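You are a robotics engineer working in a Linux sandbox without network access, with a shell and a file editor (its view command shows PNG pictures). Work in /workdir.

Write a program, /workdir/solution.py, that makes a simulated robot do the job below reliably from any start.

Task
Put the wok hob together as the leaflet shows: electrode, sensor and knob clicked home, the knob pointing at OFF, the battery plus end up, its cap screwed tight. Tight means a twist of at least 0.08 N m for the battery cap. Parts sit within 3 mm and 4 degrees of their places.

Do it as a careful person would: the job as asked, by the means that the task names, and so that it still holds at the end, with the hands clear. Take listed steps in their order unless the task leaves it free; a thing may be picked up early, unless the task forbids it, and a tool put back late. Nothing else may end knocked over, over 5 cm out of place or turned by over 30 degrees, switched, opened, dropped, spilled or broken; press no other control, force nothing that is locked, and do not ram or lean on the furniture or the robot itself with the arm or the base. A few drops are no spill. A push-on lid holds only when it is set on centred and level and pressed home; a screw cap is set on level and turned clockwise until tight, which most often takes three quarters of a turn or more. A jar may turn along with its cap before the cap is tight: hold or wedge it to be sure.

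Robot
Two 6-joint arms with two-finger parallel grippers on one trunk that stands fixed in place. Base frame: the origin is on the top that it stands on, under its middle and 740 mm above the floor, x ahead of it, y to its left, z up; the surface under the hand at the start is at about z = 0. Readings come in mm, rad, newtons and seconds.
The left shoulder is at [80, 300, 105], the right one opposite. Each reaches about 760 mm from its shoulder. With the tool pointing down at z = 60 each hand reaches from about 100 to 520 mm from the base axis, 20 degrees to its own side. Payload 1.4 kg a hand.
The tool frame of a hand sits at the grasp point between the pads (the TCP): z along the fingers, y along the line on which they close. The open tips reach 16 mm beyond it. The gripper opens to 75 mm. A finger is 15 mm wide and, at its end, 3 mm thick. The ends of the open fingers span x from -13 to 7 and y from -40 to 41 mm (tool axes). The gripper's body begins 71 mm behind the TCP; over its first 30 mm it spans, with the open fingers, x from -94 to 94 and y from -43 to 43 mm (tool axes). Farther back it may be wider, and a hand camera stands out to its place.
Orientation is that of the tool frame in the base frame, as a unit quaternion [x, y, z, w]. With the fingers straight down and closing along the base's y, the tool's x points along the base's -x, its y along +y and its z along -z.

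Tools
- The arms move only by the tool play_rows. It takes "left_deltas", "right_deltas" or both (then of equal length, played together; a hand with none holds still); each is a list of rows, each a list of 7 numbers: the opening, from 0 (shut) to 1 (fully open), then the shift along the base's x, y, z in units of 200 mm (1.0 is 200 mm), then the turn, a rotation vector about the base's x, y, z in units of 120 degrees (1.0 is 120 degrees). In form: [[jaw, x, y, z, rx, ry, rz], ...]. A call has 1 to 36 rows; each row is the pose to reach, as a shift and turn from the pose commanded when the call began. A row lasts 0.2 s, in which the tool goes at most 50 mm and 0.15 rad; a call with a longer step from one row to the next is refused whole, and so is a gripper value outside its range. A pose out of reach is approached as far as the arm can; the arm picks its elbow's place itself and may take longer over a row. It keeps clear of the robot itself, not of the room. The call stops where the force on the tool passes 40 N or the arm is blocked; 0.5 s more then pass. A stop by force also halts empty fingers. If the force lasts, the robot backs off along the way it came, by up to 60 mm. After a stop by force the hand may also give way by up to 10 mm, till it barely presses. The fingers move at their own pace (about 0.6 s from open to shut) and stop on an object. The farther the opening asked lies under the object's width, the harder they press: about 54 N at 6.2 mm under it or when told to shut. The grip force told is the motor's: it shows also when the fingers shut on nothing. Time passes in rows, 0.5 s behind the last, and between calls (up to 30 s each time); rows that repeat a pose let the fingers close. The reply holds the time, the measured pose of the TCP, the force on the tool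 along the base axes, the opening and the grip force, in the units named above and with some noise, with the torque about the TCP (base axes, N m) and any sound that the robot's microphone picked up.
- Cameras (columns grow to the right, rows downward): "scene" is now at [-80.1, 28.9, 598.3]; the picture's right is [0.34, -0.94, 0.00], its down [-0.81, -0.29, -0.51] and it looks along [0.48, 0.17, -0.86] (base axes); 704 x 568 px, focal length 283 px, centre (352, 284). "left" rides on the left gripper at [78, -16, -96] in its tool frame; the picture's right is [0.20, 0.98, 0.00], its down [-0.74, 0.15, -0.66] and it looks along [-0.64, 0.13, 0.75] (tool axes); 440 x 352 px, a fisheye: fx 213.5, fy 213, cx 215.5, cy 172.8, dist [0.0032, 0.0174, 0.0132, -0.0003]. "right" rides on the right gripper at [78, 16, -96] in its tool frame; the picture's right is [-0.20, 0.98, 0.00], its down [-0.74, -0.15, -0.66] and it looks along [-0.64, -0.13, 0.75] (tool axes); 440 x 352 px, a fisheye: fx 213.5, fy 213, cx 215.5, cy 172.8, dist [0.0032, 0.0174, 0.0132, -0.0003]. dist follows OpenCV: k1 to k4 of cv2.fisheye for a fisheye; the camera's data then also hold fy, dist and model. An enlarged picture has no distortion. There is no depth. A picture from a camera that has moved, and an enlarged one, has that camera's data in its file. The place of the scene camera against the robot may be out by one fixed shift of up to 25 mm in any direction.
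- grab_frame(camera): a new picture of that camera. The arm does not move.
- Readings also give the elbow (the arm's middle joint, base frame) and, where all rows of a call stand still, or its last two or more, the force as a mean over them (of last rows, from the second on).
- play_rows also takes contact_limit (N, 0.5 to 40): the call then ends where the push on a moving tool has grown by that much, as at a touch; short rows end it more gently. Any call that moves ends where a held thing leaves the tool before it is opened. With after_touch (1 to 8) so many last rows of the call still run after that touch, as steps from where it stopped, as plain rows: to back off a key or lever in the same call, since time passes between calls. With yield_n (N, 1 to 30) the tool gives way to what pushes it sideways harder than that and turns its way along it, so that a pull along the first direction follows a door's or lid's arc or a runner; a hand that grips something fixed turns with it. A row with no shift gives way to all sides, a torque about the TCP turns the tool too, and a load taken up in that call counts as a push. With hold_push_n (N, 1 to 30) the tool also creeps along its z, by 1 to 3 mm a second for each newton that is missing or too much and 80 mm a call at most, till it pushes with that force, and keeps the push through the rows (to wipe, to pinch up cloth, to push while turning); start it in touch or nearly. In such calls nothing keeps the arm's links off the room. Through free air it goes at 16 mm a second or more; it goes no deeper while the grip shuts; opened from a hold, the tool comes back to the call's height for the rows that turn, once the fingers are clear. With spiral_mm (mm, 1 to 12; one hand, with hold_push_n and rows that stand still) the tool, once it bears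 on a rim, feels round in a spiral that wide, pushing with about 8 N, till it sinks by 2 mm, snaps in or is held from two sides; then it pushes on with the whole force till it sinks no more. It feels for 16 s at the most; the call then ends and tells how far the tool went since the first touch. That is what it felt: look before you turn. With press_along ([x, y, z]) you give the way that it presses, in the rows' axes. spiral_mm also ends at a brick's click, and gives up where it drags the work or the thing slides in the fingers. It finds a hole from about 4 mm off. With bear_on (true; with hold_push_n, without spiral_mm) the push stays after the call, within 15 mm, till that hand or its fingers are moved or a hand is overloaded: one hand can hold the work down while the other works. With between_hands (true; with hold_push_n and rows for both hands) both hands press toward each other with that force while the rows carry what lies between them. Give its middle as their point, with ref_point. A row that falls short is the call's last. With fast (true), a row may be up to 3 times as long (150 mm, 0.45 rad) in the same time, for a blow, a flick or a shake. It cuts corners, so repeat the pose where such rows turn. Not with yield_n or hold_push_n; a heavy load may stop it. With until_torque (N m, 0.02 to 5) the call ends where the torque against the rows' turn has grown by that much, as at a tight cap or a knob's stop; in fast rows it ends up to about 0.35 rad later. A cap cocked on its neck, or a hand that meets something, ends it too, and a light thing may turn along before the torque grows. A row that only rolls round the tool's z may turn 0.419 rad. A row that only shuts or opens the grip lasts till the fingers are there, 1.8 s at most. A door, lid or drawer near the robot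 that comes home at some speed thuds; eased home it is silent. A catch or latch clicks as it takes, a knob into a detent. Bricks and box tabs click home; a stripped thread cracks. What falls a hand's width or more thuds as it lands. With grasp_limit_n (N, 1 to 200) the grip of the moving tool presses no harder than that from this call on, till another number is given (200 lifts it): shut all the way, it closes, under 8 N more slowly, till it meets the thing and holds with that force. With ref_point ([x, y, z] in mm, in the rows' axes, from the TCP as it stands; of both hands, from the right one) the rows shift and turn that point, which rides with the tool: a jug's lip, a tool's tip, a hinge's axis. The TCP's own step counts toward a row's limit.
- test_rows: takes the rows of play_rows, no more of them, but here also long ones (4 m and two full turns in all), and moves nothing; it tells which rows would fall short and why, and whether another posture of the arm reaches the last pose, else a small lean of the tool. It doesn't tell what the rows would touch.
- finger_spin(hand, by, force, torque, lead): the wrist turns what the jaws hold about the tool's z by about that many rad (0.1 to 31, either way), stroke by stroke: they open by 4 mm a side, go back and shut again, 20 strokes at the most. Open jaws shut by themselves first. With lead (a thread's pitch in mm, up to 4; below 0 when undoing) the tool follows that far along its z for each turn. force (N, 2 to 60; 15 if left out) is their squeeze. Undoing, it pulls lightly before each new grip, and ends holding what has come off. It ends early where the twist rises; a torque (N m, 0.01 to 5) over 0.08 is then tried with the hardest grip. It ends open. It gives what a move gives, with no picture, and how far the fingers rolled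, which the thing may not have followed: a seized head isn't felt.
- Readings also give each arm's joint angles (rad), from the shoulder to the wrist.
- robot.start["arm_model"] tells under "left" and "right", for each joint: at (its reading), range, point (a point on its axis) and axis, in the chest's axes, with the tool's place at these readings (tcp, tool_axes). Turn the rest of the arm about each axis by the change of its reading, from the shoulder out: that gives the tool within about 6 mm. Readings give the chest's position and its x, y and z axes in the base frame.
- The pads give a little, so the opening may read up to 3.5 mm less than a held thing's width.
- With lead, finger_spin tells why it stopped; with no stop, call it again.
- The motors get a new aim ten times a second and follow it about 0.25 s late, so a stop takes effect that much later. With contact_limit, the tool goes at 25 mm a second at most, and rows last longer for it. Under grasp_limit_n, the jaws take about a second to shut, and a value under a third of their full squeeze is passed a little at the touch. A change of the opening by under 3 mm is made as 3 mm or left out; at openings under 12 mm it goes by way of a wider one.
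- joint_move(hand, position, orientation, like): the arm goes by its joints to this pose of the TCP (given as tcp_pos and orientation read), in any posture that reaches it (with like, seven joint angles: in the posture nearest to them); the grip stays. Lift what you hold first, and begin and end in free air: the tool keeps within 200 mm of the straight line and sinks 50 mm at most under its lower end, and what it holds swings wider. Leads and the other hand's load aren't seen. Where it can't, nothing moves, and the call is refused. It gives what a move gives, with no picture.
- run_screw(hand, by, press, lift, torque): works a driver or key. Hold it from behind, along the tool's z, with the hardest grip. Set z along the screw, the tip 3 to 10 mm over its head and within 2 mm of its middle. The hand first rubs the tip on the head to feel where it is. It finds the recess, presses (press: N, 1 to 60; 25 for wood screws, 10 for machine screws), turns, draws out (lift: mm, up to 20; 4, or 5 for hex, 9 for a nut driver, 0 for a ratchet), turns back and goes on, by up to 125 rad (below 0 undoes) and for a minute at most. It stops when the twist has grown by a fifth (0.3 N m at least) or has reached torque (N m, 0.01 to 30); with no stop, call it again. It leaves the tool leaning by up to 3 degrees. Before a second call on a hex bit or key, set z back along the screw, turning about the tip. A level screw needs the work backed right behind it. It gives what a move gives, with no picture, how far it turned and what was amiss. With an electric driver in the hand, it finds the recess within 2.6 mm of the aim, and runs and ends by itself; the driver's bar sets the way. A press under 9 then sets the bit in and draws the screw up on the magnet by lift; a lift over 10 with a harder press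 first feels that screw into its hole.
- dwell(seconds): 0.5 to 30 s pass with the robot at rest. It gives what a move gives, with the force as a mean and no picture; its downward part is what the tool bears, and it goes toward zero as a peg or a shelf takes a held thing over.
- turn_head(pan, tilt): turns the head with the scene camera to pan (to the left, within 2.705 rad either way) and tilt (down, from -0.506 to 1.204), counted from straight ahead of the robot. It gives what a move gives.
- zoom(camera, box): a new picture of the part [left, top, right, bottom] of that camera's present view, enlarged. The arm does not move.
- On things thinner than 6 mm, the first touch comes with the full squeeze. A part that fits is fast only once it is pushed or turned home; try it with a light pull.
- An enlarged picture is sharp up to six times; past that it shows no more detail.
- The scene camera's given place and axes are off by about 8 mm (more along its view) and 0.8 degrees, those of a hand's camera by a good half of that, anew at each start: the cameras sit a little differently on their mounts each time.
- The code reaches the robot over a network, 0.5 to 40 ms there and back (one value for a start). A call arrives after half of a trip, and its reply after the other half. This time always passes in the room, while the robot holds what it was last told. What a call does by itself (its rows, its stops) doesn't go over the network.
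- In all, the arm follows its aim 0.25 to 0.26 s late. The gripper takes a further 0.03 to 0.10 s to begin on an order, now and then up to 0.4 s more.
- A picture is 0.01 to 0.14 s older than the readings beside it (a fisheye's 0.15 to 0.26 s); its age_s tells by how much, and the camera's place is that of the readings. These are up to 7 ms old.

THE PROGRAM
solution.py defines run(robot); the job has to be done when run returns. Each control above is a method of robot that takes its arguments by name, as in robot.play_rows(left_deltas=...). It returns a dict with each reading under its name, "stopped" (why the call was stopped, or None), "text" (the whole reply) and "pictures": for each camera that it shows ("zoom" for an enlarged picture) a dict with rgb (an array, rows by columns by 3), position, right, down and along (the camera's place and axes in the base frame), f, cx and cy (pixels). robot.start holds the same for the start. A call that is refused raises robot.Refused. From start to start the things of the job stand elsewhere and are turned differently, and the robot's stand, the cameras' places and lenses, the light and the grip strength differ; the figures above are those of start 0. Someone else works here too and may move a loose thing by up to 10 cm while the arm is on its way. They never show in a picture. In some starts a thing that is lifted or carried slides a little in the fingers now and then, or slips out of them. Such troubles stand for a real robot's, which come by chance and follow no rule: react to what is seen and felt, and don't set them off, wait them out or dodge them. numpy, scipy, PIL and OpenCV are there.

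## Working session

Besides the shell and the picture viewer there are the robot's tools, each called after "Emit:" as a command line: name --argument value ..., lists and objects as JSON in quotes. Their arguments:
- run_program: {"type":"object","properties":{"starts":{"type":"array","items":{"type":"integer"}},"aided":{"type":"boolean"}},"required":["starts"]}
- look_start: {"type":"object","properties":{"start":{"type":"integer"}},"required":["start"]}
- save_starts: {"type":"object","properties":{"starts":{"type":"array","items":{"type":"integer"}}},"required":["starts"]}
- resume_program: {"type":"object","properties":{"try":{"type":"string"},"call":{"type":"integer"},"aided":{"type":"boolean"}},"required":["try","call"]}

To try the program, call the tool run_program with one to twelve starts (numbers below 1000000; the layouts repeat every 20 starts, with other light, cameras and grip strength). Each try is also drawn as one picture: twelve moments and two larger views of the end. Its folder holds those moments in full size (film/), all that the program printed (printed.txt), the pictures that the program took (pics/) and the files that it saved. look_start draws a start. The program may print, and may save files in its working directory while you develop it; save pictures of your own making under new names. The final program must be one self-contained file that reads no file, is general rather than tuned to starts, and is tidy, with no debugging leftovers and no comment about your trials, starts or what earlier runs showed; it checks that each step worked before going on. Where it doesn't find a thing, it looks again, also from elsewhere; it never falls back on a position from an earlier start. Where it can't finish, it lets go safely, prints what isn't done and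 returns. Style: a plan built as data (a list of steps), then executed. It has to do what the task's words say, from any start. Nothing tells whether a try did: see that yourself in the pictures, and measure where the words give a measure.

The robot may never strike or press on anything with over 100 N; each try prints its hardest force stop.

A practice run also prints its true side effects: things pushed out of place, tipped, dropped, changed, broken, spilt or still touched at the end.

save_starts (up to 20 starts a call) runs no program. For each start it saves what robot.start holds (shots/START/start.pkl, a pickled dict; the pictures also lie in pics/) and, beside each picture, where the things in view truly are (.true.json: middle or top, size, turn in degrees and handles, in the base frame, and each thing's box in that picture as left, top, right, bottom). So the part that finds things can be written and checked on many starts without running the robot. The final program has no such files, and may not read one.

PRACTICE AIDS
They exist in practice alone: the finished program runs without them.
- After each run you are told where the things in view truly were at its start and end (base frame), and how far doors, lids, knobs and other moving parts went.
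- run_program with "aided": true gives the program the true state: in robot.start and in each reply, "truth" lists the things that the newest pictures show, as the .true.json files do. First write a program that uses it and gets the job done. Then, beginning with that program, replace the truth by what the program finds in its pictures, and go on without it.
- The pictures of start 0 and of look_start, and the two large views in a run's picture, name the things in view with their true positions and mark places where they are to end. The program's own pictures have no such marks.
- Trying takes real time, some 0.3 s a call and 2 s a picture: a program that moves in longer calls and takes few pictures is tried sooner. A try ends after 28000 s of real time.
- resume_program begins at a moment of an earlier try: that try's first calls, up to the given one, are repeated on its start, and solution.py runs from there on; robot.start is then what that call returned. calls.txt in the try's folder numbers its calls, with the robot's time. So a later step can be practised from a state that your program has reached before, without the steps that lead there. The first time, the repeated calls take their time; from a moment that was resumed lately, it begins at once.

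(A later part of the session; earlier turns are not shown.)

```bash
cd /workdir; cat src/d_arm.py
```

```text
# ---------------------------------------------------------------- arms

class Trouble(Exception):
    """A step that didn't work out."""


MISHAPS = (Trouble, ValueError, cv2.error)      # the last two: a picture or a posture with which nothing can be computed


def link(axis, angle, shift):
    """Poses that shift and then turn about one of their own axes, for an array of angles."""
    T = np.zeros(np.shape(angle) + (4, 4))
    i, j = (axis + 1) % 3, (axis + 2) % 3
    T[..., axis, axis] = T[..., 3, 3] = 1
    T[..., i, i] = T[..., j, j] = np.cos(angle)
    T[..., j, i], T[..., i, j], T[..., :3, 3] = np.sin(angle), -np.sin(angle), shift
    return T


def place(frames, points):
    """The points as carried by each of many frames."""
    return np.asarray(points, float) @ np.swapaxes(frames[..., :3, :3], -1, -2) + frames[..., None, :3, 3]


class Kinematics:
    """An arm's links, and the errors between its readings and its true pose, learnt from its camera's views."""

    JOINTS, AXES = [0, 1, 3, 4, 5, 6], (2, 1, 1, 1, 0, 2)
    SHOULDER, UPPER, FORE, WRIST, TOOL = (20, 0, 105), 264, (-60, 0, 245.1), 74.1, np.array([44.1, 0, 166.25])
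    MASSES = ((1, 1.47, (0, 0, 132)), (2, 0.98, (-30, 0, 122)), (3, 0.47, (-28, 0, 52)), (4, 0.4, (0, 0, 35)),
              (5, 0.75, (9, 0, 71)))
    BASE, ZERO, SAG, MOUNT = (slice(i, i + 6) for i in range(0, 24, 6))

    def __init__(self, hand, start):
        self.hand, self.side = hand, 1 if hand == 'right' else -1
        model = start['arm_model'][hand]
        self.low, self.high = np.array(model['range'])[self.JOINTS].T
        self.foot = np.array([*model['point'][0][:2], 0.0])
        self.signs = np.array([self.side, 1, 1, 1, self.side, self.side])
        self.told_mount = inv(self.told_pose(start)) @ View(start['pictures'][hand], hand).told
        self.stand = self.trim = np.eye(4)
        self.usual = np.zeros(24)
        self.usual[self.SAG] = np.array([0.04, 0.04, 0.02, 0.25, 0.25, 0.25]) * DEG
        self.doubt = np.diag(np.r_[20, 20, 4, np.array([0.5, 0.8, 1, 0.7, 0.6, 1, 3, 2, 1.5]) * DEG,
                                   np.array([0.01, 0.03, 0.05, 0.15, 0.2, 0.2]) * DEG,
                                   5, 5, 5, np.full(3, 0.7 * DEG)] ** 2)
        self.errors, self.spread, self.fixes = self.usual.copy(), self.doubt, []

    def told_pose(self, reading):
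        return pose(Rotation.from_quat(reading[self.hand + '_orientation']).as_matrix(), reading[self.hand + '_tcp_pos'])

    def chain(self, q, T=np.eye(4)):
        """The frames of the six links and of the tool, for one or many sets of joint angles."""
        angles = (q - [0, 0, 0, 0, np.pi / 2, 0]) * self.signs
        frames = []
        for i, shift in enumerate((self.foot, self.SHOULDER, Z * self.UPPER, self.FORE, Z * self.WRIST, 0)):
            T = T @ link(self.AXES[i], angles[..., i], shift)
            frames.append(T)
        return frames + [T @ pose(p=self.TOOL)]

    def jacobian(self, frames):
        axes = np.array([f[:3, a] for f, a in zip(frames, self.AXES)]) * self.signs[:, None]
        return np.vstack([np.cross(axes, [frames[6][:3, 3] - f[:3, 3] for f in frames[:6]]).T, axes.T])

    def weight_torque(self, q):
        frames, torque = self.chain(q), np.zeros(np.shape(q))
        for k, mass, centre in self.MASSES:
            centre = place(frames[k], [centre])[..., 0, :]
            for i in range(1, k + 1):
                arm, axis = centre - frames[i][..., :3, 3], frames[i][..., :3, self.AXES[i]]
                torque[..., i] += 0.00981 * mass * (arm[..., 0] * axis[..., 1] - arm[..., 1] * axis[..., 0])
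        return torque * self.signs

    def base(self, errors=None):
        """The robot's base frame in the world, as this arm has it."""
        errors = self.errors if errors is None else errors
        return self.trim @ self.stand @ pose(p=self.foot) @ nudge(errors[self.BASE]) @ pose(p=-self.foot)

    def frames(self, q, errors=None, torque=None):
        """The true frames in the world for joint angles as read."""
        errors = self.errors if errors is None else errors
        torque = self.weight_torque(q) if torque is None else torque
        return self.chain(q + errors[self.ZERO] + errors[self.SAG] * torque, self.base(errors))

    def mount(self, errors=None):
        return self.told_mount @ nudge((self.errors if errors is None else errors)[self.MOUNT])

    def ideal_joints(self, T):
        R = T[..., :3, :3]
        wrist = T[..., :3, 3] - R @ self.TOOL - self.foot
        yaw = np.arctan2(wrist[..., 1], wrist[..., 0])
        R = link(2, -yaw, 0)[..., :3, :3] @ R
        pitch = np.arctan2(R[..., 0, 2], R[..., 2, 2]) % (2 * np.pi)
        out = np.hypot(wrist[..., 0], wrist[..., 1]) - self.SHOULDER[0] - self.WRIST * np.sin(pitch)
        up = wrist[..., 2] - self.SHOULDER[2] - self.WRIST * np.cos(pitch)
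        fore = norm(self.FORE)
        with np.errstate(invalid='ignore'):
            bend = np.arccos((out ** 2 + up ** 2 - self.UPPER ** 2 - fore ** 2) / (2 * self.UPPER * fore))
        lift = np.arctan2(out, up) - np.arctan2(fore * np.sin(bend), self.UPPER + fore * np.cos(bend))
        elbow = bend - np.arctan2(self.FORE[0], self.FORE[2])
        angles = [yaw, lift, elbow, pitch - lift - elbow, -np.arcsin(np.clip(R[..., 1, 2], -1, 1)),
                  np.arctan2(R[..., 1, 0], R[..., 1, 1])]
        return np.stack(angles, -1) * self.signs + [0, 0, 0, 0, np.pi / 2, 0]

    def joints(self, T):
        """The readings at which the tool truly has the world pose T; not a number where it is out of reach."""
        q = self.ideal_joints(inv(self.base()) @ T) - self.errors[self.ZERO]
        return q - self.errors[self.SAG] * self.weight_torque(q)

    def slack(self, q):
        """How far the arm is from its joints' stops, from a straight elbow and from having its wrist over its foot."""
        low = np.maximum(self.low, [-9, -9, 0.45, -9, 0.25, -9])
        high = np.minimum(self.high, [9, 9, 9, 9, np.pi - 0.25, 9])
        pitch = np.cumsum(q[..., 1:4], -1)
        out = np.sin(pitch) @ [self.UPPER, self.FORE[2], self.WRIST] + np.cos(pitch[..., 1]) * self.FORE[0]
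        return np.nan_to_num(np.minimum(np.minimum(q - low, high - q).min(-1), (out - 55) / 150), nan=-1.0)

    def camera_slopes(self, q):
        """The camera's poses at the joint angles q, and how they change, in their own frames, with each error."""
        torque = self.weight_torque(q)
        poses = [self.frames(q, e, torque)[6] @ self.mount(e) for e in self.errors + 1e-6 * np.eye(25, 24, -1)]
        change = np.linalg.inv(poses[0]) @ np.array(poses[1:]) / 1e-6
        return poses[0], np.moveaxis(change[..., (0, 1, 2, 2, 0, 1), (3, 3, 3, 1, 2, 0)], 0, -1)

    def learn(self):
        """Fits the errors to all camera poses measured so far; poses that disagree with the rest count less."""
        q, seen, weights = (np.array(v) for v in zip(*self.fixes))
        stiffness, self.trim = np.linalg.inv(self.doubt), np.eye(4)
        for turn in range(4):
            poses, J = self.camera_slopes(q)
            miss = np.array([gap(np.eye(4), inv(a) @ b) for a, b in zip(poses, seen)])
            trust = 1 / (1 + (turn > 1) * np.einsum('ni,nij,nj->n', miss, weights, miss) / 20)
            JW = np.swapaxes(J, 1, 2) @ (weights * trust[:, None, None])
            self.spread = np.linalg.inv(stiffness + (JW @ J).sum(0))
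            self.errors = self.errors + self.spread @ (np.einsum('nij,nj->i', JW, miss)
                                                       - stiffness @ (self.errors - self.usual))


class Arm(Kinematics):
    """An arm's state, its bulk and its moves."""

    # Balls that cover the links: link, first centre, last centre, number, radius.
    LINK_BALLS = ((0, (5, 0, 25), (15, 0, 105), 3, 47), (1, (0, 0, 50), (0, 0, 170), 4, 30),
                  (1, (0, 0, 210), (0, 0, 264), 2, 48), (2, (-55, 0, 55), (-60, 0, 245), 6, 37),
                  (3, (-65, 0, 35), (-70, 0, 74), 2, 42), (5, (0, 0, 0), (0, 0, 50), 3, 34))

    STIFFNESS = np.array([80, 80, 80, 10, 10, 10])      # of the motors, N m a radian

    def __init__(self, link_to, hand, start):
        super().__init__(hand, start)
        self.link = link_to
        self.aim, self.jaw, self.halted = self.told_pose(start), FULL_OPENING, False
        self.load, self.force, self.bias = None, np.zeros(3), np.zeros(6)
        self.radii = np.concatenate([[r] * n for *_, n, r in self.LINK_BALLS])
        self.footing = [box((-38, 38), (-102, 102), (-20, 20), 'black', pose(p=self.foot)), MAST_FOOT]
        self.stalk, self.skins = np.linspace((-20, 0, -135), apply(self.told_mount, -12 * Z), 7), {}
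        for fine, tip, rest in ((True, 4, 12), (False, 14, 26)):
            self.skins[fine] = (np.vstack([skin(FINGER[:1], tip), skin(FINGER[1:], rest)]),
                                np.vstack([skin(PALM[:1], 1.4 * rest), self.stalk,
                                           apply(self.told_mount, skin([CAMERA_CASE], rest))]))

    def read(self, name):
        return self.link.reading[f'{self.hand}_{name}']

    @property
    def opening(self):
        return float(self.read('opening'))

    @property
    def q(self):
        """The joint angles as read, sharpened by the finer reading of the tool's place."""
        q = np.array(self.read('joint angles'))[self.JOINTS]
        frames = self.chain(q)
        J, weight = self.jacobian(frames), np.repeat([0.1, 0.0007], 3) ** -2
        miss = gap(frames[6], self.told_pose(self.link.reading))
        return q + np.linalg.solve(J.T @ (J * weight[:, None]) + np.eye(6) / 0.0004 ** 2, J.T @ (weight * miss))

    @property
    def tool(self):
        q = self.q
        return self.frames(q, torque=self.weight_torque(q) - self.strain(q))[6]

    def balls(self, frames):
        return np.concatenate([place(frames[k], np.linspace(a, b, n)) for k, a, b, n, _ in self.LINK_BALLS], -2)

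    def hand_points(self, opening, fine):
        finger, rest = self.skins[fine]
        return np.vstack([apply(T, finger) for T in finger_poses(opening)] + [rest])

    def gripper(self, tool):
        return [(FINGER, tool @ T) for T in finger_poses(self.opening)] + [(PALM, tool)]

    def bulk(self):
        """The arm as things that hide others from a camera."""
        frames = self.frames(self.q)
        things = [([CAMERA_CASE], frames[6] @ self.mount())] + self.gripper(frames[6])
        for k, a, b, _, r in (*self.LINK_BALLS[:-1], (6, self.stalk[0], self.stalk[-2], 0, 10)):
            way = np.subtract(b, a)
            things.append(([tube(0, 0.9 * r, -0.7 * r, norm(way) + 0.7 * r, None)],
                           frames[k] @ pose(rot(swing(Z, unit(way))), a)))
        return things

    def play(self, poses):
        """Plays tool poses given in the frame of the readings."""
        for i in range(0, len(poses), 36):
            rows = [[self.jaw / FULL_OPENING, *gap(self.aim, T) / np.repeat([200, 120 * DEG], 3)]
                    for T in poses[i:i + 36]]
            reply = self.link.call('play_rows', **{self.hand + '_deltas': np.array(rows).tolist()})
            halt = reply['stopped'] or ''.join(re.findall('out of reach.*', reply['text']))
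            if halt:
                self.aim, self.force, self.bias, self.halted = self.told_pose(reply), np.zeros(3), np.zeros(6), True
                raise Trouble(f'the {self.hand} arm was halted: {halt}')
            self.aim = poses[i:i + 36][-1]

    def reset(self):
        """Forgets local corrections. At rest in free air, the arm also shows where a halt has left its aim."""
        self.trim, self.force, self.bias = np.eye(4), np.zeros(3), np.zeros(6)
        if self.halted:
            self.aim, self.halted = self.chain(self.q + self.give(self.q))[6], False

    def follow(self, corners, pace=1.0, rest=1):
        """Goes straight, in joint angles, through the corners, easing in and out."""
        corners = np.array([self.ideal_joints(self.aim), *corners])
        if not np.isfinite(corners[0]).all():
            corners[0] = self.q
        way = np.vstack([np.linspace(a, b, 24, endpoint=False) for a, b in zip(corners, corners[1:])] + [corners[-1]])
        poses = self.chain(way)[6]
        steps = [gap(a, b) for a, b in zip(poses, poses[1:])]
        rows = np.cumsum([0] + [max(norm(s[:3]) / 42, norm(s[3:]) / 0.13) / pace + 1e-9 for s in steps])
        count = int(np.ceil(rows[-1] + min(rows[-1], 2)))
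        speed = np.minimum(np.minimum(np.arange(count), np.arange(count)[::-1]) + 1, 3)
        marks = np.cumsum(speed) / speed.sum() * rows[-1]
        poses = list(self.chain(np.stack([np.interp(marks, rows, a) for a in way.T], 1))[6])
        try:
            self.play(poses + poses[-1:] * rest)
        except Trouble:
            self.back_off(poses)
            raise

    def back_off(self, poses):
        """After a halt among these poses, goes back a little the way it came."""
        reached = np.argmin([norm(gap(T, self.aim) * np.repeat([1, 200], 3)) for T in poses])
        back = poses[:reached][:-4:-1]
        if back:
            with suppress(Trouble):
                self.play(straight(self.aim, back[0], 20) + back[1:])

    def strain(self, q):
        """The joints' torques with which the arm bears its load and pushes on what it touches."""
        frames = self.frames(q)
        forces = [(PAD, self.force)]
        if self.load is not None:
            forces.append((apply(self.load.in_hand, self.load.middle), self.load.weight * Z))
        wrench = sum(np.r_[force, np.cross(frames[6][:3, :3] @ point, force)] for point, force in forces)
        return self.jacobian(frames).T @ wrench / 1000

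    def give(self, q):
        """How far past q the motors have to be aimed, since they and the links yield to the strain."""
        return self.strain(q) * (1 / self.STIFFNESS + self.errors[self.SAG])

    def steer(self, tool, force=(0, 0, 0), rest=0, stride=10.0):
        """Goes straight to a nearby world pose of the tool, leaning on what it meets there with the given force."""
        q = self.joints(tool)
        if self.slack(q) < -0.01:
            raise Trouble(f'the {self.hand} arm is at the end of its reach')
        self.force = np.array(force, float)
        q = np.clip(q + self.bias + self.give(q), self.low + 0.005, self.high - 0.005)
        poses = straight(self.aim, self.chain(q)[6], stride)
        self.play(poses + poses[-1:] * rest)

    def correct(self, miss, point):
        """Takes a miss (shift of the point, turn) into the bias with which the arm is steered."""
        frames = self.frames(self.q)
        shift = miss[:3] + np.cross(miss[3:], frames[6][:3, 3] - point)
        J = self.jacobian(frames)
        bias = self.bias + np.linalg.solve(J, np.r_[shift, miss[3:]])
        self.bias = bias / max(1, norm(J[:3] @ bias) / 20)

    def settle(self, goal, held=np.eye(4), within=(0.5, 1.0)):
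        """Brings the frame held, which rides on the tool, to goal, within so many mm sideways and upward.

        Tells what is left of the miss. It doesn't go on pushing against something that is in the way."""
        misses = []
        for leniency in np.maximum(1, 0.2 * np.arange(1, 13)):
            self.steer(goal @ inv(held))
            miss = gap(self.tool @ held, goal)
            errors = norm(miss[:2]) / within[0], abs(miss[2]) / within[1], norm(miss[3:]) / DEG / max(within[0], 1)
            if max(errors) < leniency:
                break
            misses.append(miss[:3])
            if len(misses) > 2 and norm(sum(misses[-3:])) > 12 and norm(misses[-1]) > 0.75 * norm(misses[-3]):
                break
            self.correct(0.6 * miss * min(1, 10 / norm(miss[:3])), goal[:3, 3])
        note('settle', len(misses), miss[:3], miss[3:] / DEG)  # dev
        return miss[:3]

    def grip(self, opening):
        self.jaw = float(np.clip(opening, 0, FULL_OPENING))
        self.play([self.aim] * 2)
```

```bash
cd /workdir; cat src/e_cell.py
```

```text
# ---------------------------------------------------------------- the work cell: moving about and looking

class Link:
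    """Passes calls to the robot and keeps its latest readings."""

    def __init__(self, robot):
        self.robot, self.reading, self.heard = robot, robot.start, []

    def call(self, name, **arguments):
        try:
            reply = getattr(self.robot, name)(**arguments)
        except self.robot.Refused as refusal:
            raise Trouble(f'{name} was refused: {refusal}') from None
        if 'left_tcp_pos' in reply:
            self.reading = reply
        self.heard += re.findall('snap|click|pop', ' '.join(re.findall('heard.*', reply['text'])))
        return reply


PARKED = np.array([-0.25, -0.6, 1.75, 0.6, np.pi / 2, 0])
POSTURE_NOISE = np.diag(np.repeat([0.35, 0.08 * DEG], 3) ** 2)


class Router:
    """Finds an arm's way through free air to a goal, as corners in joint angles. Away from its ends it has to widen."""

    def __init__(self, cell, arm, goal, opening):
        self.cell, self.arm, self.opening, self.ends = cell, arm, opening, np.array([arm.q, goal])
        self.points = arm.hand_points(opening, False)
        if arm.load is not None:
            self.points = np.vstack([self.points, apply(arm.load.in_hand, arm.load.points)])
        self.end_room, self.end_places = self.room(self.ends), self.places(self.ends)

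    def room(self, q):
        return np.minimum(*self.cell.room(self.arm, q, self.points, opening=self.opening))

    def places(self, q):
        return place(self.arm.frames(q)[6], self.points[::20])

    def clear(self, way, widening, at_ends=np.inf):
        for a, b in zip(way, way[1:]):
            q = np.linspace(a, b, int(np.abs(b - a) @ [550, 550, 450, 250, 200, 130] / 25) + 2)
            away = norm(self.places(q)[:, None] - self.end_places, axis=-1).min(-1)
            needed = (np.minimum(self.end_room, at_ends) - 3 + widening * away).min(1)
            if not (self.room(q) > np.minimum(needed, 22)).all():
                return False
        return True

    @staticmethod
    def length(way):
        return sum(np.abs(b - a) @ [1.3, 1.3, 1.1, 1, 1, 0.8] for a, b in zip(way, way[1:]))

    def above(self, q, widening):
        """The ways, of one corner or none, on which the hand can rise from the posture q."""
        arm, T = self.arm, self.arm.frames(q)[6]
        outward = unit((T[:3, 3] - apply(arm.base(), arm.foot)) * [1, 1, 0])
        found = [arm.joints(moved(T, Z * up + outward * out, np.cross(outward, Z) * lean * DEG)) for up, out, lean in (
            (40, 0, 0), (40, 0, 10), (50, -40, 0), (60, 40, 15), (90, 0, 0), (90, 0, 20), (160, 0, 10), (160, 0, 35))]
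        return [[]] + [[r] for r in found if arm.slack(r) > 0.02 and self.clear([q, r], widening)]

    def plain(self, widening):
        """The straight way, or else the shortest one that goes up, over and down."""
        start, goal = self.ends
        if self.clear(self.ends, widening):
            return [goal]
        pairs = list(itertools.product(self.above(start, widening), self.above(goal, widening)))
        half = (start + goal) / 2
        middles = [[np.array([half[0], lift, elbow, 1.0, np.pi / 2, half[5]])]
                   for lift, elbow in ((0.0, 1.4), (-0.4, 1.8), (-0.2, 1.3))]
        middles += [[np.array([q[0], -0.2, 1.4, 1.0, np.pi / 2, q[5]]) for q in self.ends]]
        for group in ([[]], middles):
            for way in sorted(([start, *a, *m, *b, goal] for a, b in pairs for m in group), key=self.length)[:50]:
                if self.clear(way, widening):
                    return way[1:]
        return None

    def explore(self, *margins):
        """A way found by growing trees of random steps from both ends till they see each other."""
        random, trees = np.random.default_rng(len(self.cell.setbacks)), [[[q]] for q in self.ends]
        anchors = np.array([*self.ends, *([q[0], -0.2, 1.3, 0.9, np.pi / 2, q[5]] for q in self.ends)])
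        for side in (0, 1) * 300:
            aim = random.dirichlet([0.4] * 4) @ anchors + random.normal(0, 0.25, 6)
            twig = min(trees[side], key=lambda way: self.length([way[-1], aim]))
            q = twig[-1] + unit(aim - twig[-1]) * random.uniform(0.05, 0.5)
            if self.arm.slack(q) > 0.02 and self.clear([twig[-1], q], *margins):
                trees[side].append(twig + [q])
                out, back = (min(tree, key=lambda way: self.length([way[-1], q])) for tree in trees)
                if self.clear([out[-1], back[-1]], *margins):
                    return self.shortened(out + back[::-1], margins)
        return None

    def shortened(self, way, margins):
        if len(way) == 1:
            return []
        farthest = next((i for i in range(len(way) - 1, 1, -1) if self.clear([way[0], way[i]], *margins)), 1)
        return [way[farthest]] + self.shortened(way[farthest:], margins)


class Cell:
    """The two arms, the three cameras and what stands between them."""

    def __init__(self, robot):
        self.link = Link(robot)
        self.arms = {hand: Arm(self.link, hand, robot.start) for hand in ('left', 'right')}
        self.lenses = {name: View(picture, name) for name, picture in robot.start['pictures'].items()}
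        self.parts = {part.name: part for part in make_parts()}
        self.wood = {name: np.zeros((0, 3)) for name in self.lenses}
        self.hob = WORLD
        self.setbacks = []      # tool poses at which something went wrong

    def other(self, arm):
        return next(a for a in self.arms.values() if a is not arm)

    def fixtures(self):
        return [(BOARD, WORLD), (HOB, self.hob)]

    def pieces(self, but=()):
        return [(p.solids, p.T) for p in self.parts.values() if p.T is not None and p not in but]

    def things(self, but=()):
        return self.fixtures() + self.pieces(but)

    def feet(self):
        return [(arm.footing, arm.base()) for arm in self.arms.values()]

    def setbacks_near(self, tools):
        return sum(norm((tools - bad)[:, :3] * [35, 35, 35, 1], axis=(1, 2)) < 25 for bad in self.setbacks)

    @property
    def middle_line(self):
        return self.arms['left'].base()[1, 3]

    # ------------------------------------------------------------ free moves

    def room(self, arm, q, points, things=None, enough=30.0, opening=FULL_OPENING, other_q=None):
        """The free room at the postures q: from the arm and points of its hand to the things, and to the robot itself.

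        The latter is taken both as the arms truly stand and as they are read, since the robot's guard goes by that."""
        frames, other = arm.frames(q), self.other(arm)
        balls, hand = arm.balls(frames)[:, 3:], place(frames[6], points)
        things = things or self.things([arm.load]) + [(KEEP_CLEAR, WORLD)]
        other_q = other.q if other_q is None else other_q
        return (np.minimum(np.minimum(distance(things, hand, enough), hand[..., 2]).min(1),
                           (np.minimum(distance(things, balls, enough + 50), balls[..., 2]) - arm.radii[3:]).min(1)),
                np.minimum(self.elbow_room(arm, opening, frames, other.frames(other_q), arm.base()),
                           self.elbow_room(arm, opening, arm.chain(q), other.chain(other_q), np.eye(4))))

    def elbow_room(self, arm, opening, frames, theirs, base):
        """How far an arm is from itself, from the other arm and from the head's mast, given the links' frames."""
        def apart(a, a_size, b, b_size):
            square = (a * a).sum(-1)[..., :, None] + (b * b).sum(-1)[..., None, :] - 2 * a @ np.swapaxes(b, -1, -2)
            return (np.sqrt(np.abs(square)) - np.reshape(a_size, (-1, 1)) - b_size).min((-1, -2))

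        other, points = self.other(arm), arm.hand_points(opening, False)
        mast = apply(base, np.linspace((20, 0, 20), (-120, 0, 560), 12))
        their_hand = apply(theirs[6], other.hand_points(other.opening, False)[::4])
        fixed = np.vstack([other.balls(theirs), mast, their_hand])
        sizes = np.r_[other.radii[:3] - 6, other.radii[3:] + 6, [50] * len(mast), [15] * len(their_hand)] + 12
        padding = np.where(points[:, 0] < 10, np.clip(8 - points[:, 2] / 5, 0, 24), 28)
        scant = np.where(points[:, 0] < 10, np.clip(3 - points[:, 2] / 5, 0, 10), 28)
        balls, hand = arm.balls(frames), place(frames[6], points)
        return np.min([apart(hand, 0, fixed, sizes), apart(balls[:, 3:], arm.radii[3:], fixed, sizes),
                       distance([(arm.footing + other.footing[:1], base)], hand, 50).min(1) - 6,
                       apart(hand, scant, balls[:, :3], arm.radii[:3]), apart(hand, padding, balls[:, 3:9], arm.radii[3:9]),
                       apart(hand, 0, balls[:, 9:13], arm.radii[9:13]),
                       apart(balls[:, 15:], arm.radii[15:] + 20, balls[:, :7], arm.radii[:7])], 0)

    def route(self, arm, goal, opening):
        """Corners of a clear way to the joint angles goal, or None."""
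        router = Router(self, arm, goal, opening)
        return router.plain(0.15) or router.plain(0.03) or router.explore(0.05, 13) or router.explore(0.02, 7)

    def travel(self, arm, goal, opening=None):
        """Takes the arm through free air to the joint angles goal."""
        way = self.route(arm, goal, max(arm.opening, opening or 0))
        if way is None:
            raise Trouble(f'the {arm.hand} arm has no clear way')
        if opening is not None:
            arm.jaw = opening
        arm.reset()
        arm.follow([q + arm.give(q) for q in way], pace=1.0 if arm.load is None else 0.8, rest=2)

    def park(self, arm):
        for _ in range(3):
            if np.abs(arm.q - PARKED).max() < 0.1:
                return
            if self.route(arm, PARKED, arm.opening):
                break
            arm.steer(raised(arm.tool, 25))
        self.travel(arm, PARKED)

    # ------------------------------------------------------------ pictures

    def camera_pose(self, camera):
        return self.lenses[camera].T if camera == 'scene' else self.arms[camera].tool @ self.arms[camera].mount()

    def camera_doubt(self, camera):
        if camera == 'scene':
            return POSTURE_NOISE / 4
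        arm = self.arms[camera]
        J = arm.camera_slopes(arm.q)[1]
        return 4 * (J @ arm.spread @ J.T + POSTURE_NOISE)

    def look(self, camera, points=None, margin=0.0):
        """A picture, enlarged around the points and margin mm more if any are given. None if they are out of view."""
        lens = self.lenses[camera]
        lens.T = self.camera_pose(camera)
        if points is None:
            picture = self.link.call('grab_frame', camera=camera)['pictures'][camera]
        else:
            points = np.reshape(points, (-1, 3))
            pixels = lens.pixels(points)
            if not lens.shows(pixels).any():
                return None
            low, high = np.maximum(pixels.min(0), 0), np.minimum(pixels.max(0), lens.size)
            shape = lens.size / lens.size[0] if camera == 'scene' else np.ones(2)
            extra = 2 * margin * lens.focal[0] / norm(points.mean(0) - lens.T[:3, 3])
            widest = lens.size[0] if camera == 'scene' else 250
            size = shape * np.clip(((high - low + extra) / shape).max(), lens.size[0] / 6, widest)
            low = np.clip((low + high - size) / 2, 0, lens.size - size)
            picture = self.link.call('zoom', camera=camera, box=np.r_[low, low + size].tolist())['pictures']['zoom']
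        view = View(picture, camera)
        view.T, view.trim = lens.T, self.arms[camera].trim if camera in self.arms else np.eye(4)
        view.robot = [thing for arm in self.arms.values() for thing in arm.bulk()]
        return view

    def sample_wood(self, views):
        """Notes the colour of the board, against which a camera's other colours are judged."""
        for view in views:
            pixels = grid((0, 0), view.size, (30, 30)).reshape(-1, 2)
            on_board = cast(self.fixtures() + view.robot, view.T[:3, 3], view.rays(pixels))[1] == 0
            colours = sample(view.smooth, pixels[None])[0][on_board & view.shows(pixels)]
            self.wood[view.camera] = np.vstack([self.wood[view.camera], colours])

    def landmarks(self, views, T, solids=HOB + BOARD):
        """Sights of the hob for views of one camera whose pose is T, nudged by the first six unknowns."""
        def blockers(view):
            return lambda x: [(s, inv(T @ nudge(x)) @ P) for s, P in self.pieces()] + [
                (s, inv(view.T) @ P) for s, P in view.robot]

        return [Sight(view, solids, lambda x: inv(T @ nudge(x)), blockers(view)) for view in views]

    def find_camera(self, views, doubt):
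        """Fits the pose of a camera to the hob in its views, searching as widely as the doubt asks."""
        T, wide = views[0].T, views[0]
        start = np.zeros(6)
        off = np.sqrt(np.trace(doubt[3:, 3:]) + np.trace(doubt[:3, :3]) / norm(T[:3, 3] - 72 * Z) ** 2)
        if off * wide.focal[0] > 4:
            tries = []
            for roll in (0, -3 * DEG, 3 * DEG) if off > 2 * DEG else (0,):
                sight, = self.landmarks([wide], T @ pose(rot(Z * roll)))
                trace = Trace(wide, HOB, sight.place(start), sight.blockers(start))
                if len(trace.at) < 30:
                    continue
                middle = trace.at.mean(0)
                for shift in trace.slides(min(2.5 * off, 0.25) * wide.focal[0], 2):
                    turn = T[:3, :3].T @ swing(wide.rays(middle + shift), wide.rays(middle)) + Z * roll
                    tries.append(fit_edges(self.landmarks([wide], T), doubt, np.r_[0, 0, 0, turn], (14, 8, 4)))
            if tries:
                start = max(tries, key=lambda fit: fit.share).x
        return fit_edges(self.landmarks(views, T), doubt, start, (8, 4, 3))

    def take_bearings(self, arm, views):
        """Learns the arm's errors from views of the hob that its camera has just taken."""
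        q, doubt = arm.q, self.camera_doubt(arm.hand)
        fit = self.find_camera(views, doubt)
        note('bearings', arm.hand, fit.share, fit.counts, fit.x[:3], fit.x[3:] / DEG)  # dev
        if fit.share < 0.6 or sum(fit.counts) < 80:
            return False
        known = np.linalg.inv(fit.spread)
        alone = np.linalg.inv(known - 0.999 * np.linalg.inv(doubt))
        arm.fixes.append((q, views[0].T @ nudge(alone @ known @ fit.x), np.linalg.inv(alone + POSTURE_NOISE)))
        arm.learn()
        for view in views:
            view.T = view.T @ nudge(fit.x)
        self.sample_wood(views)
        return True

    # ------------------------------------------------------------ getting to know the place

    def raise_arms(self):
        """Lifts both hands from where they start and swings them out of the head camera's view."""
        for arm in self.arms.values():
            up = arm.ideal_joints(moved(arm.aim, (-10, 0, 150), -32 * DEG * Y))
            arm.follow([up, PARKED])

    def find_hob(self):
        """Finds the hob with the head camera, which fixes the world frame and that camera's true pose in it."""
        for pan in (0.15, 0.6, -0.35):
            self.link.call('turn_head', pan=pan, tilt=1.0)
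            view = self.lenses['scene'] = View(self.link.call('grab_frame', camera='scene')['pictures']['scene'], 'scene')
            view.robot, tries = [], []
            doubt = np.diag(np.repeat([25, 1.5 * DEG], 3) ** 2)
            for y, yaw in itertools.product(range(-150, 400, 130), (0, -8 * DEG, 8 * DEG)):
                hob = pose(rot(Z * yaw), (370, y, 0))
                trace = Trace(view, HOB, inv(view.told) @ hob, spacing=3)
                if len(trace.at) > 50:
                    at = view.pixels(apply(hob, 72 * Z)) + trace.slides(0.11 * view.focal[0])[0]
                    hob[:2, 3] = view.on_level(at, 72)[:2]
                    T = inv(hob) @ view.told
                    fit = fit_edges(self.landmarks([view], T, HOB), doubt, reaches=(10, 6, 3, 3))
                    tries.append((fit.share, T @ nudge(fit.x)))
            for _, view.T in sorted(tries, key=lambda t: -t[0])[:3]:
                views = [self.look('scene', HOB[0].corners, 15)]
                if views[0] is None:
                    continue
                views[0].robot = []
                fit = self.find_camera(views, doubt / 9)
                note('hob', fit.share, [round(t[0], 2) for t in tries])  # dev
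                if fit.share < 0.75:
                    continue
                view.T = views[0].T = view.T @ nudge(fit.x)
                stand = view.T @ inv(view.told)
                R = rot(Z * heading(stand[:3, 0]))
                for arm in self.arms.values():
                    arm.stand = pose(R, (view.T[:3, 3] - R @ view.told[:3, 3]) * [1, 1, 0])
                views += [self.look('scene', [(x, y, 0) for x in (-170, 170) for y in ys])
                          for ys in ((100, 420), (-420, -100))]
                fit = fit_edges(self.landmarks([v for v in views if v], view.T), doubt / 25, reaches=(6, 4, 3))
                view.T = view.T @ nudge(fit.x)
                self.sample_wood(v for v in views if v)
                note('scene', fit.borne / (fit.counts + .1), fit.x[:3], fit.x[3:] / DEG, inv(arm.stand)[:3, 3])  # dev
                return
        raise Trouble('the hob is not in sight')

    def viewpoints(self, arm, target, distances, heights, lowest):
        """Joint angles at which the hand's camera sees the target above its fingertips, with the hand in free air."""
        poses = []
        for far, height, side, roll in itertools.product(distances, heights, range(0, 360, 20), range(0, 360, 30)):
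            R = rot(Z * side * DEG) @ rot(Y * (90 + height) * DEG) @ rot(Z * roll * DEG)
            poses.append(pose(R @ rot(-20 * DEG * X), target - far * R[:, 2]))
        q = arm.joints(np.array(poses) @ inv(arm.mount()))
        q = q[arm.slack(q) > 0.1]
        frames, points = arm.frames(q), arm.hand_points(FULL_OPENING, False)
        free = np.minimum(*self.room(arm, q, points, enough=45)) > 40
        return q[free & (place(frames[6], points)[..., 2].min(1) > lowest) & (frames[6][:, 2, 2] < -0.3)]

    def calibrate(self, arm):
        """Shows the hob to the hand's camera from the postures that tell most about the arm's errors."""
        options = self.viewpoints(arm, np.array([0, 0, 72.0]), (230, 290, 360), (30, 45, 60, 75), 150)
        noise = 4 * POSTURE_NOISE
        for _ in range(20):
            poses, J = arm.camera_slopes(options)
            gain = np.linalg.slogdet(J @ arm.spread @ np.swapaxes(J, 1, 2) + noise)[1]
            if not arm.fixes:
                gain = poses[:, 2, 3] / 30
            best = np.argmax(gain - 0.8 * norm(options - arm.q, axis=1))
            q, options = options[best], np.delete(options, best, 0)
            if self.route(arm, q, FULL_OPENING) is None:
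                continue
            self.travel(arm, q)
            views = [self.look(arm.hand), self.look(arm.hand, HOB[0].corners)]
            self.take_bearings(arm, [v for v in views if v])
            if len(arm.fixes) >= 7:
                note('errors', arm.errors[:3], arm.errors[3:18] / DEG, arm.errors[18:21], arm.errors[21:] / DEG)  # dev
                return
        raise Trouble(f'the {arm.hand} camera does not make out the hob')
```

```bash
cd /workdir; cat src/b_shapes.py; sed -n 60,233p src/c_vision.py; ls runs; cat dev/lib.py
```

```text
# ---------------------------------------------------------------- the hob, its parts and the gripper
# The world frame is the hob's: on the table under the middle of the case, x toward its back, y to the left.

WORLD = np.eye(4)
BURNER, SPINDLE, WELL = (35.25, 0), (-100, -75), (-100, 75)
WHITE_SOCKET, BRASS_SOCKET = (-10.8, 44.05), (-10.8, -44.05)


def tube(inner, outer, low, high, paint, at=(0, 0), bevel=0.0):
    top = [(outer, high - bevel), (outer - bevel, high)] if bevel else [(outer, high)]
    top += [(inner + bevel, high), (inner, high - bevel)] if bevel and inner else [(inner, high)]
    return Lathe([(inner, low), (outer, low), *top], paint, at)


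def ring(inner, outer, high, paint, bevel=0.6):
    top = tube(inner, outer, 0, high, paint, bevel=bevel).outline[2:]
    return Lathe([(inner, 0), (outer - bevel, 0), (outer, bevel), *top], paint)


HOB = [box((-138, 138), (-125, 125), (26.2, 72), 'cream'),
       tube(0, 83.2, 72, 78, 'steel', BURNER, 3.2),
       tube(15.4, 23, 78, 92, 'steel', BURNER, 0.6),
       tube(3.7, 8, 78, 88, 'white', WHITE_SOCKET, 0.6),
       tube(4.7, 8, 78, 88, 'brass', BRASS_SOCKET, 0.6),
       tube(0, 4, 72, 94, 'brass', SPINDLE, 1),
       tube(7.7, 10.75, 72, 83, 'black', WELL, 0.6)]
BOARD = [box((-154.7, 155), (-400, 400), (0, 11.7), 'wood'), box((-143, -107), (-385, -235), (12, 26), 'wood')]
UNDER_BOARD = [box((-154.7, 155), (-400, 400), (-60, 12), None)]
HOLDER_HOLES = ((-125, -255, 17), (-125, -310, 17), (-125, -365, 12))
KEEP_CLEAR = [box((225, 600), (-900, 900), (0, 290), None), box((340, 600), (-1200, 1200), (0, 900), None),
              box((-150, 170), (-640, -400), (0, 82), None), box((-110, 130), (-620, -415), (0, 120), None),
              box((-115, 170), (455, 640), (0, 45), None), box((-250, 400), (630, 1100), (0, 90), None)]

ELECTRODE = [Lathe([(0, 0), (2.5, 0), (3.5, 1), (3.5, 9), (6.2, 9), (6.2, 25), (4, 29), (0, 29)], 'white'),
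             tube(0, 1.2, 29, 35, 'steel', bevel=0.7)]
SENSOR = [Lathe([(0, 0), (3.5, 0), (4.5, 1), (4.5, 9), (6.5, 9), (6.5, 22), (0, 22)], 'brass'),
          Lathe([(0, 22), (3, 22), (3, 31), (1, 37), (0, 37)], 'copper')]
BURNER_HEAD = [Lathe([(0, 0), (13.5, 0), (15, 1.5), (15, 13.3), (48, 13.3), (48, 18.3), (34.2, 18.3), (34.2, 20.3),
                      (32, 22.5), (0, 22.5)], 'steel'), tube(10.4, 16, 22.5, 39.8, 'steel')]
FLAME_RING = [ring(35, 48.1, 14.1, 'brass')]
RING_COVER = [Lathe([(30, 0), (33.5, 0), (34.4, 0.9), (34.4, 6.8), (50, 6.8), (50, 13.9), (49.6, 14.4), (30.5, 14.4),
                     (30, 13.9)], 'black')]
CROWN = [Lathe([(0, 0), (8.5, 0), (10, 1.5), (10, 10), (19, 10), (19, 21.4), (18.4, 22), (13, 22), (12.4, 21.4),
                (12.4, 13.7), (0, 13.7)], 'brass')]
CROWN_COVER = [Lathe([(0, 0), (10.5, 0), (12, 1.5), (12, 7), (21, 7), (21, 14), (17, 16), (0, 16)], 'black')]
COLLAR = [ring(4.5, 24, 8.9, 'red')]
BATTERY = [tube(0, 7, 0, 37, 'green'), tube(6.9, 7, 37, 49.3, 'copper'), tube(0, 6.9, 37, 49.3, 'green'),
           tube(0, 2.7, 49.3, 50.5, 'steel')]
KNOB = [Lathe([(0, 0), (18.4, 0), (19, 0.6), (19, 11.7), (16, 15.1), (0, 15.1)], 'black'),
        rounded_box((-16.5, 16.5), (-5.55, 5.55), (8, 26.7), 'black', 2.15),
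        box((0, 15.15), (-2.6, 2.6), (22, 26.95), 'white')]
CAP = [Lathe([(11.2, 0), (14.4, 0), (15.1, 0.7), (15.1, 21.8), (11.2, 21.8)], 'black'),
       tube(0, 15, 21.8, 25.1, 'black', bevel=1)]
WOK_STAND = [tube(85, 93, 0, 13.5, 'black')] + [
    box(radii, (-3.15, 3.15), heights, 'black', pose(rot(Z * angle * DEG)))
    for angle in (45, 135, 225, 315) for radii, heights in (((86, 93.4), (13.5, 61.8)), ((40.2, 93.4), (61.8, 73.7)))]

# A finger's cross-sections along the tool's z: z, span in x, span in y from the pad outward.
FINGER_SECTIONS = ((15.7, (-6.5, 5), (0, 2)), (-15, (-34, 5), (0, 6.5)), (-30, (-50, 5), (1, 13)),
                   (-53, (-90, 5), (3, 23.5)), (-68, (-92, 5), (3, 23.5)))
FINGER = [Block([(x, y, z) for z, xs, ys in pair for x in xs for y in ys], 'black')
          for pair in zip(FINGER_SECTIONS, FINGER_SECTIONS[1:])]
PALM = [box((-94, 7), (-48, 48), (-97, -66), 'black'), tube(0, 31, -195, -97, 'black', (-44, 0))]
CAMERA_CASE = box((-14, 14), (-14, 14), (-29, -1), 'black')
MAST_FOOT = tube(0, 62, -20, 20, 'black', (20, 0))
PAD = np.array([-0.5, 0, 10.0])     # the middle of a fingertip's pad in the tool's frame
FULL_OPENING = 75.0


def finger_poses(opening):
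    return pose(p=Y * opening / 2), pose(np.diag([1, -1, 1]), -Y * opening / 2)


    picture = dict(rgb=np.zeros((height, width, 3), np.float32), f=scale * eye[2], cx=cx, cy=cy,
                   right=-Y, down=-X, along=-Z, position=eye)
    blank, best = View(picture, None), np.zeros((height, width), np.float32)
    for view in views:
        marks = np.float32([(3, 3), (5, 3), (5, 5), (3, 5)] * view.size / 8)
        warp = cv2.getPerspectiveTransform(marks, np.float32(blank.pixels(eye + 100 * view.rays(marks))))
        inland = np.float32(np.minimum.outer(*(np.bartlett(n) for n in view.size[::-1])))
        inland, rgb = (cv2.warpPerspective(image, warp, (width, height)) for image in (inland, view.rgb))
        better = inland > best
        picture['rgb'][better], best[better] = rgb[better], inland[better]
    return View(picture, views[0].camera)


def grid(low, high, counts):
    """The middles of so many equal cells between two corners."""
    return np.stack(np.meshgrid(*(np.linspace(a, b, 2 * n + 1)[1::2] for a, b, n in zip(low, high, counts))), -1)


def sample(image, pixels):
    pixels = np.asarray(pixels, np.float32)
    return cv2.remap(image, pixels[..., 0], pixels[..., 1], cv2.INTER_LINEAR, borderMode=cv2.BORDER_REPLICATE)


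def grain(image):
    """Two maps that tell the direction of the edges in an image, much alike for weak and strong ones."""
    image = np.log(cv2.GaussianBlur(image, (0, 0), 0.8) + 40)
    gx, gy = cv2.Sobel(image, -1, 1, 0) / 8, cv2.Sobel(image, -1, 0, 1) / 8
    size = (gx * gx + gy * gy).sum(2) + 0.025 ** 2
    return [cv2.GaussianBlur(f.sum(2) / size, (0, 0), 0.8) for f in (gx * gx - gy * gy, 2 * gx * gy)]


def shifted_sums(image, pixels, weights, reach):
    """The weighted sum of an image over some pixels, for each shift of them by up to reach."""
    steps = np.arange(-reach, reach + 1)
    u, v = (np.clip(p.astype(int)[:, None] + steps, 0, n - 1) for p, n in zip(pixels.T, image.shape[::-1]))
    return np.tensordot(np.float32(weights), image[v[:, :, None], u[:, None]], 1)


def peaks(score, apart):
    """The pixels at which a map is highest within so many pixels, the highest first."""
    v, u = np.nonzero(score == cv2.dilate(score, np.ones((2 * apart + 1, 2 * apart + 1))))
    return np.stack([u, v], 1)[np.argsort(-score[v, u])]


class Trace:
    """The edges of some solids that a view shows, and the picture's edges that lie near them."""

    def __init__(self, view, solids, T, blockers=(), spacing=5.0):
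        """T and the blockers' poses are in the camera's frame."""
        self.view, self.things = view, [(solids, T), *blockers]
        eye = inv(T)[:3, 3]
        edges = []
        for solid in solids:
            step = spacing * max(norm(solid.centre - eye), 60) / view.focal[0]
            edges += solid.edges(eye, lambda length: int(min(length / step, 30 + length / step / 4, 220) + 0.5))
        points, along, outline = map(np.concatenate, zip(*edges))
        p = apply(T, points)
        keep = np.flatnonzero(view.shows(view.lens(p)) & (p[:, 2] > 15))
        p = p[keep]
        keep = keep[(cast(self.things, np.zeros(3), unit(p))[0] > norm(p, axis=1) - 0.4)
                    & (norm(np.cross(along[keep] @ T[:3, :3].T, unit(p)), axis=1) > 0.25)]
        self.points, self.along, self.outline = points[keep], along[keep], outline[keep]
        self.at = view.lens(apply(T, self.points))
        self.tangent = unit(view.lens(apply(T, self.points + 0.05 * self.along)) - self.at)
        self.normal = self.tangent[:, ::-1] * [1, -1]

    def search(self, reach):
        """Finds the strongest picture edges across each model edge, within reach pixels."""
        self.offsets, self.strength = np.zeros((2, len(self.at), 4))
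        if not len(self.at):
            return
        steps = np.arange(-int(reach) - 2, int(reach) + 3)
        line = self.at[:, None] + steps[:, None] * self.normal[:, None]
        colour = sum(sample(self.view.smooth, line + k * self.tangent[:, None]) for k in (-1.5, 0, 1.5)) / 3
        slope = norm(colour[:, 2:] - colour[:, :-2], axis=2)
        a, b, c = slope[:, :-2], slope[:, 1:-1], slope[:, 2:]
        contrast = (b - 3) / (colour[:, 2:-2].mean(2) + 50)
        strength = np.where((b > a) & (b >= c) & (contrast > 0.025), contrast / (np.abs(contrast) + 0.12), 0)
        place = steps[2:-2] + 0.5 * (a - c) / np.minimum(a - 2 * b + c, -1e-6)
        best = np.argsort(-strength, axis=1)[:, :4]
        self.strength = np.take_along_axis(strength, best, 1)
        self.offsets = np.where(self.strength > 0, np.take_along_axis(place, best, 1), 1e3)

    def across(self, T):
        return ((self.view.lens(apply(T, self.points)) - self.at) * self.normal).sum(1)

    def match(self, across, scale):
        """The miss of each edge point against its likeliest picture edge, and the weight of that pairing."""
        miss = self.offsets - across[:, None]
        weight = self.strength / (1 + (miss / scale) ** 2) ** 2
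        rows, best = np.arange(len(miss)), weight.argmax(1)
        return miss[rows, best], weight[rows, best]

    def support(self):
        """For each edge point, whether the picture has an edge there."""
        self.search(3)
        return ((np.abs(self.offsets) < 1.2) & (self.strength > 0.22)).any(1)

    def tally(self):
        """How many outline points the picture bears out, of how many, and how far all the edges speak for the pose.

        Outline points between like paints are less missed."""
        borne = self.support()
        missed = self.outline & ~borne
        paints = np.array([solid.paint for solids, _ in self.things for solid in solids] + [None])
        rays = (self.view.rays((self.at + side * self.normal)[missed]) @ self.view.T[:3, :3] for side in (-2, 2))
        alike = np.equal(*(paints[cast(self.things, np.zeros(3), side)[1]] for side in rays))
        return (self.outline & borne).sum(), self.outline.sum() - 0.6 * alike.sum(), (borne - 0.3).sum()

    def agreement(self, grain, shrink, reach):
        """How well the edges lie along the grain of the shrunk picture, for each shift of up to reach of its pixels."""
        nx, ny = self.normal.T
        return sum(shifted_sums(field, (self.at + 0.5) / shrink, weights, reach)
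                   for field, weights in zip(grain, (nx * nx - ny * ny, 2 * nx * ny))) / max(len(nx), 1)

    def slides(self, reach, count=1):
        """The shifts in the picture, up to reach pixels, at which the edges match best."""
        shrink = max(1.0, reach / 30)
        reach = int(np.ceil(reach / shrink))
        score = self.agreement(grain(self.view.shrunk(shrink)), shrink, reach)
        return [(peak - reach) * shrink for peak in peaks(score, 2)[:count]]


@dataclass
class Sight:
    """Solids expected in a view. place(x) is their pose in the camera's frame for the unknowns x."""
    view: View
    solids: list
    place: object
    blockers: object = lambda x: ()
    weight: float = 1.0
    scale: float = 1.0      # pixels for each unit of the reach of a search


@dataclass
class Fit:
    x: np.ndarray
    spread: np.ndarray
    borne: np.ndarray       # for each sight, how many of the expected outline points the picture bears out
    counts: np.ndarray
    evidence: np.ndarray

    @property
    def share(self):
        return self.borne.sum() / max(self.counts.sum(), 1)


EDGE_NOISE = 1.0


def fit_edges(sights, prior, start=None, reaches=(10, 5, 3)):
    """Finds the unknowns (zero on average, with covariance or deviations prior) that lay the models on the pictures."""
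    prior = np.asarray(prior, float)
    stiffness = np.diag(prior ** -2.0) if prior.ndim == 1 else np.linalg.inv(prior)
    x = np.zeros(len(prior)) if start is None else np.array(start, float)
    for reach in reaches:
        traces = [Trace(s.view, s.solids, s.place(x), s.blockers(x)) for s in sights]
        slopes = []
        for s, trace in zip(sights, traces):
            trace.search(max(3, reach * s.scale))
            slopes.append(np.stack([trace.across(s.place(x + step)) for step in 1e-5 * np.eye(len(x))], 1) / 1e-5)
        step = np.zeros(len(x))
        for narrow in np.geomspace(0.6, 0.2, 8):
            A, b = stiffness.copy(), -stiffness @ (x + step)
            for s, trace, J in zip(sights, traces, slopes):
                miss, weight = trace.match(J @ step, max(0.8, narrow * max(3, reach * s.scale)))
                weight = weight * s.weight / EDGE_NOISE ** 2
                A, b = A + J.T @ (J * weight[:, None]), b + J.T @ (weight * miss)
            step += np.linalg.solve(A, b)
        x = x + step
    tallies = [Trace(s.view, s.solids, s.place(x), s.blockers(x)).tally() for s in sights]
    return Fit(x, np.linalg.inv(A), *np.transpose(tallies))


001_start0
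003_start0
004_start10
004_start2
005_start10
005_start2
006_start3
007_start14
008_start0
008_start3
009_start3
009_start7
010_start12
011_start10
011_start11
011_start12
011_start15
011_start17
011_start2
011_start4
011_start5
011_start6
011_start7
012_start10
012_start11
013_start10
014_start10
015_start10
016_start13
016_start4
016_start6
016_start7
017_start0
017_start10
017_start11
017_start12
017_start13
017_start15
017_start2
017_start4
017_start7
018_start0
018_start1
018_start10
018_start11
018_start14
018_start15
018_start3
018_start5
018_start8
018_start9
019_start10
020_start3
021_start3
022_start22
022_start24
022_start26
022_start27
022_start32
022_start33
022_start36
022_start37
022_start38
022_start39
023_start20
023_start21
023_start23
023_start25
023_start28
023_start29
023_start30
023_start31
023_start34
023_start35
023_start57
023_start59
024_start60
024_start61
024_start62
024_start63
024_start64
024_start65
024_start66
024_start67
024_start68
024_start69
024_start70
024_start71
025_start72
025_start73
025_start74
025_start75
025_start76
025_start77
025_start78
025_start79
025_start80
025_start95
025_start97
025_start99
026_start115
026_start117
026_start119
026_start82
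026_start84
026_start85
026_start86
026_start90
026_start93
026_start98
027_start13
028_start93
029_start84
030_start93
031_start120
031_start121
031_start122
031_start123
031_start124
031_start125
031_start126
031_start127
031_start128
031_start129
032_start121
033_start121
034_start130
034_start131
034_start132
034_start133
034_start134
034_start135
034_start136
034_start137
034_start138
034_start139
035_start121
036_start132
037_start121
038_start121
039_start121
import glob,os,pickle,time
for _f in sorted(glob.glob('/workdir/src/[a-y]_*.py')): exec(compile(open(_f).read(),_f,'exec'))
from mont import mont
np.set_printoptions(precision=2,suppress=True,linewidth=200)
def load(pat): return pickle.load(open(sorted(glob.glob(f'/workdir/runs/{pat}/log.pkl'))[-1],'rb'))
def overlay(view,things,up=1,crop=None,blockers=(),col=(0,255,0)):
    im=cv2.resize(view.rgb.astype(np.uint8),None,fx=up,fy=up,interpolation=cv2.INTER_CUBIC)
    C=inv(view.T); al=[(s,C@T) for s,T in list(things)+list(blockers)]
    for s,T in things:
        t=Trace(view,s,C@T,al,spacing=4)
        if not len(t.at): continue
        ok=t.support()
        for (u,v),o in zip((t.at+.5)*up-.5,ok):
            u,v=int(round(u)),int(round(v)); im[v:v+1+(up>1),u:u+1+(up>1)]=col if o else (255,0,255)
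    if crop is not None: im=im[int(crop[1]*up):int(crop[3]*up),int(crop[0]*up):int(crop[2]*up)]
    return im
def getview(L,i):
    d=L['views'][i]; p=dict(d['pic']); p['rgb']=cv2.imdecode(p['rgb'],1); v=View(p,d['cam']); v.T=d['T'].copy(); v.trim=d.get('trim',np.eye(4)); v.d=d; v.id=i; return v
def img(L,i): return cv2.imdecode(L['views'][i]['pic']['rgb'],1)
def upright(v,im=None):
    im=v.rgb.astype(np.uint8) if im is None else im
    c=v.T[:3,3]+150*v.rays(v.size/2); d=v.pixels(c+Z)-v.pixels(c); a=np.degrees(np.arctan2(d[0],-d[1])); h,w=im.shape[:2]
    return cv2.warpAffine(im,cv2.getRotationMatrix2D((w/2,h/2),a,1),(w,h))
def ortho(v,o,ex,ey,xr,yr,s=5,step=10):
    xs=np.arange(xr[0],xr[1],1/s); ys=np.arange(yr[1],yr[0],-1/s)
    P=o+xs[None,:,None]*ex+ys[:,None,None]*ey
    im=sample(v.rgb,v.pixels(P)); im=(255*(im/255)**.7).astype(np.uint8); g=im.copy()
    for x in range(int(np.ceil(xr[0]/step))*step,xr[1],step): cv2.line(g,(int((x-xr[0])*s),0),(int((x-xr[0])*s),9999),(0,255,255),1)
    for y in range(int(np.ceil(yr[0]/step))*step,yr[1],step): cv2.line(g,(0,int((yr[1]-y)*s)),(9999,int((yr[1]-y)*s)),(0,255,255),1)
    im=cv2.addWeighted(im,.75,g,.25,0)
    for x in range(int(np.ceil(xr[0]/step))*step,xr[1],step): cv2.putText(im,str(x),(int((x-xr[0])*s)+1,10),0,.33,(255,255,0))
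    for y in range(int(np.ceil(yr[0]/step))*step,yr[1],step): cv2.putText(im,str(y),(0,int((yr[1]-y)*s)-1),0,.33,(255,255,0))
    return im
_P={}
def parts():
    if not _P: _P.update({p.name:p for p in make_parts()})
    return _P
def show(L,ids,size=400,cols=4,gamma=.7,over=True,up=True):
    ims=[]
    for i in ids:
        v=getview(L,i); th=[]
        if 'fit' in v.d and over: v.T=v.d['fitT']; th=[(parts()[v.d['fit'][0]].solids,v.d['fit'][1]),(HOB,WORLD)]
        im=overlay(v,th); im=(255*(im/255)**gamma).astype(np.uint8)
        if v.camera!='scene' and up and v.bend is None: im=upright(v,im)
        if v.camera=='scene': im=im[:,68:636]
        im=cv2.resize(im,(size,size*im.shape[0]//im.shape[1]),interpolation=cv2.INTER_AREA); cv2.putText(im,str(i),(2,14),0,.5,(255,255,0)); ims.append(im)
    mont(ims,cols=cols)
class Fake: pass
def cell_at(L,i):
    """cell as it was at view i"""
    r=Fake(); r.start=L['start']; c=Cell(r); d=L['views'][i]
    c.link.reading=[x['r'] for x in L['calls'][:d['call']] if 'left_tcp_pos' in x['r']][-1]
    for h,a in c.arms.items():
        a.errors,a.stand=d['arms'][h]['errors'],d['arms'][h]['stand']; a.trim=d['arms'][h]['tool']@inv(a.tool)
    st=[S for n,S in L.get('states',{}).items() if n<=d['call']]
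    if st:
        S=st[-1]; c.wood=S['wood']; c.lenses['scene'].T=S['scene']
        for h,a in c.arms.items(): a.spread=S['arms'][h]['spread']
        for k,(T,ls,se) in S['parts'].items(): c.parts[k].seated=se
    for k,T in d['parts'].items(): c.parts[k].T=T
    return c
def view_at(L,c,i):
    v=getview(L,i); v.robot=[t for a in c.arms.values() for t in a.bulk()]; _LOG['views']=L['views']; return v
```

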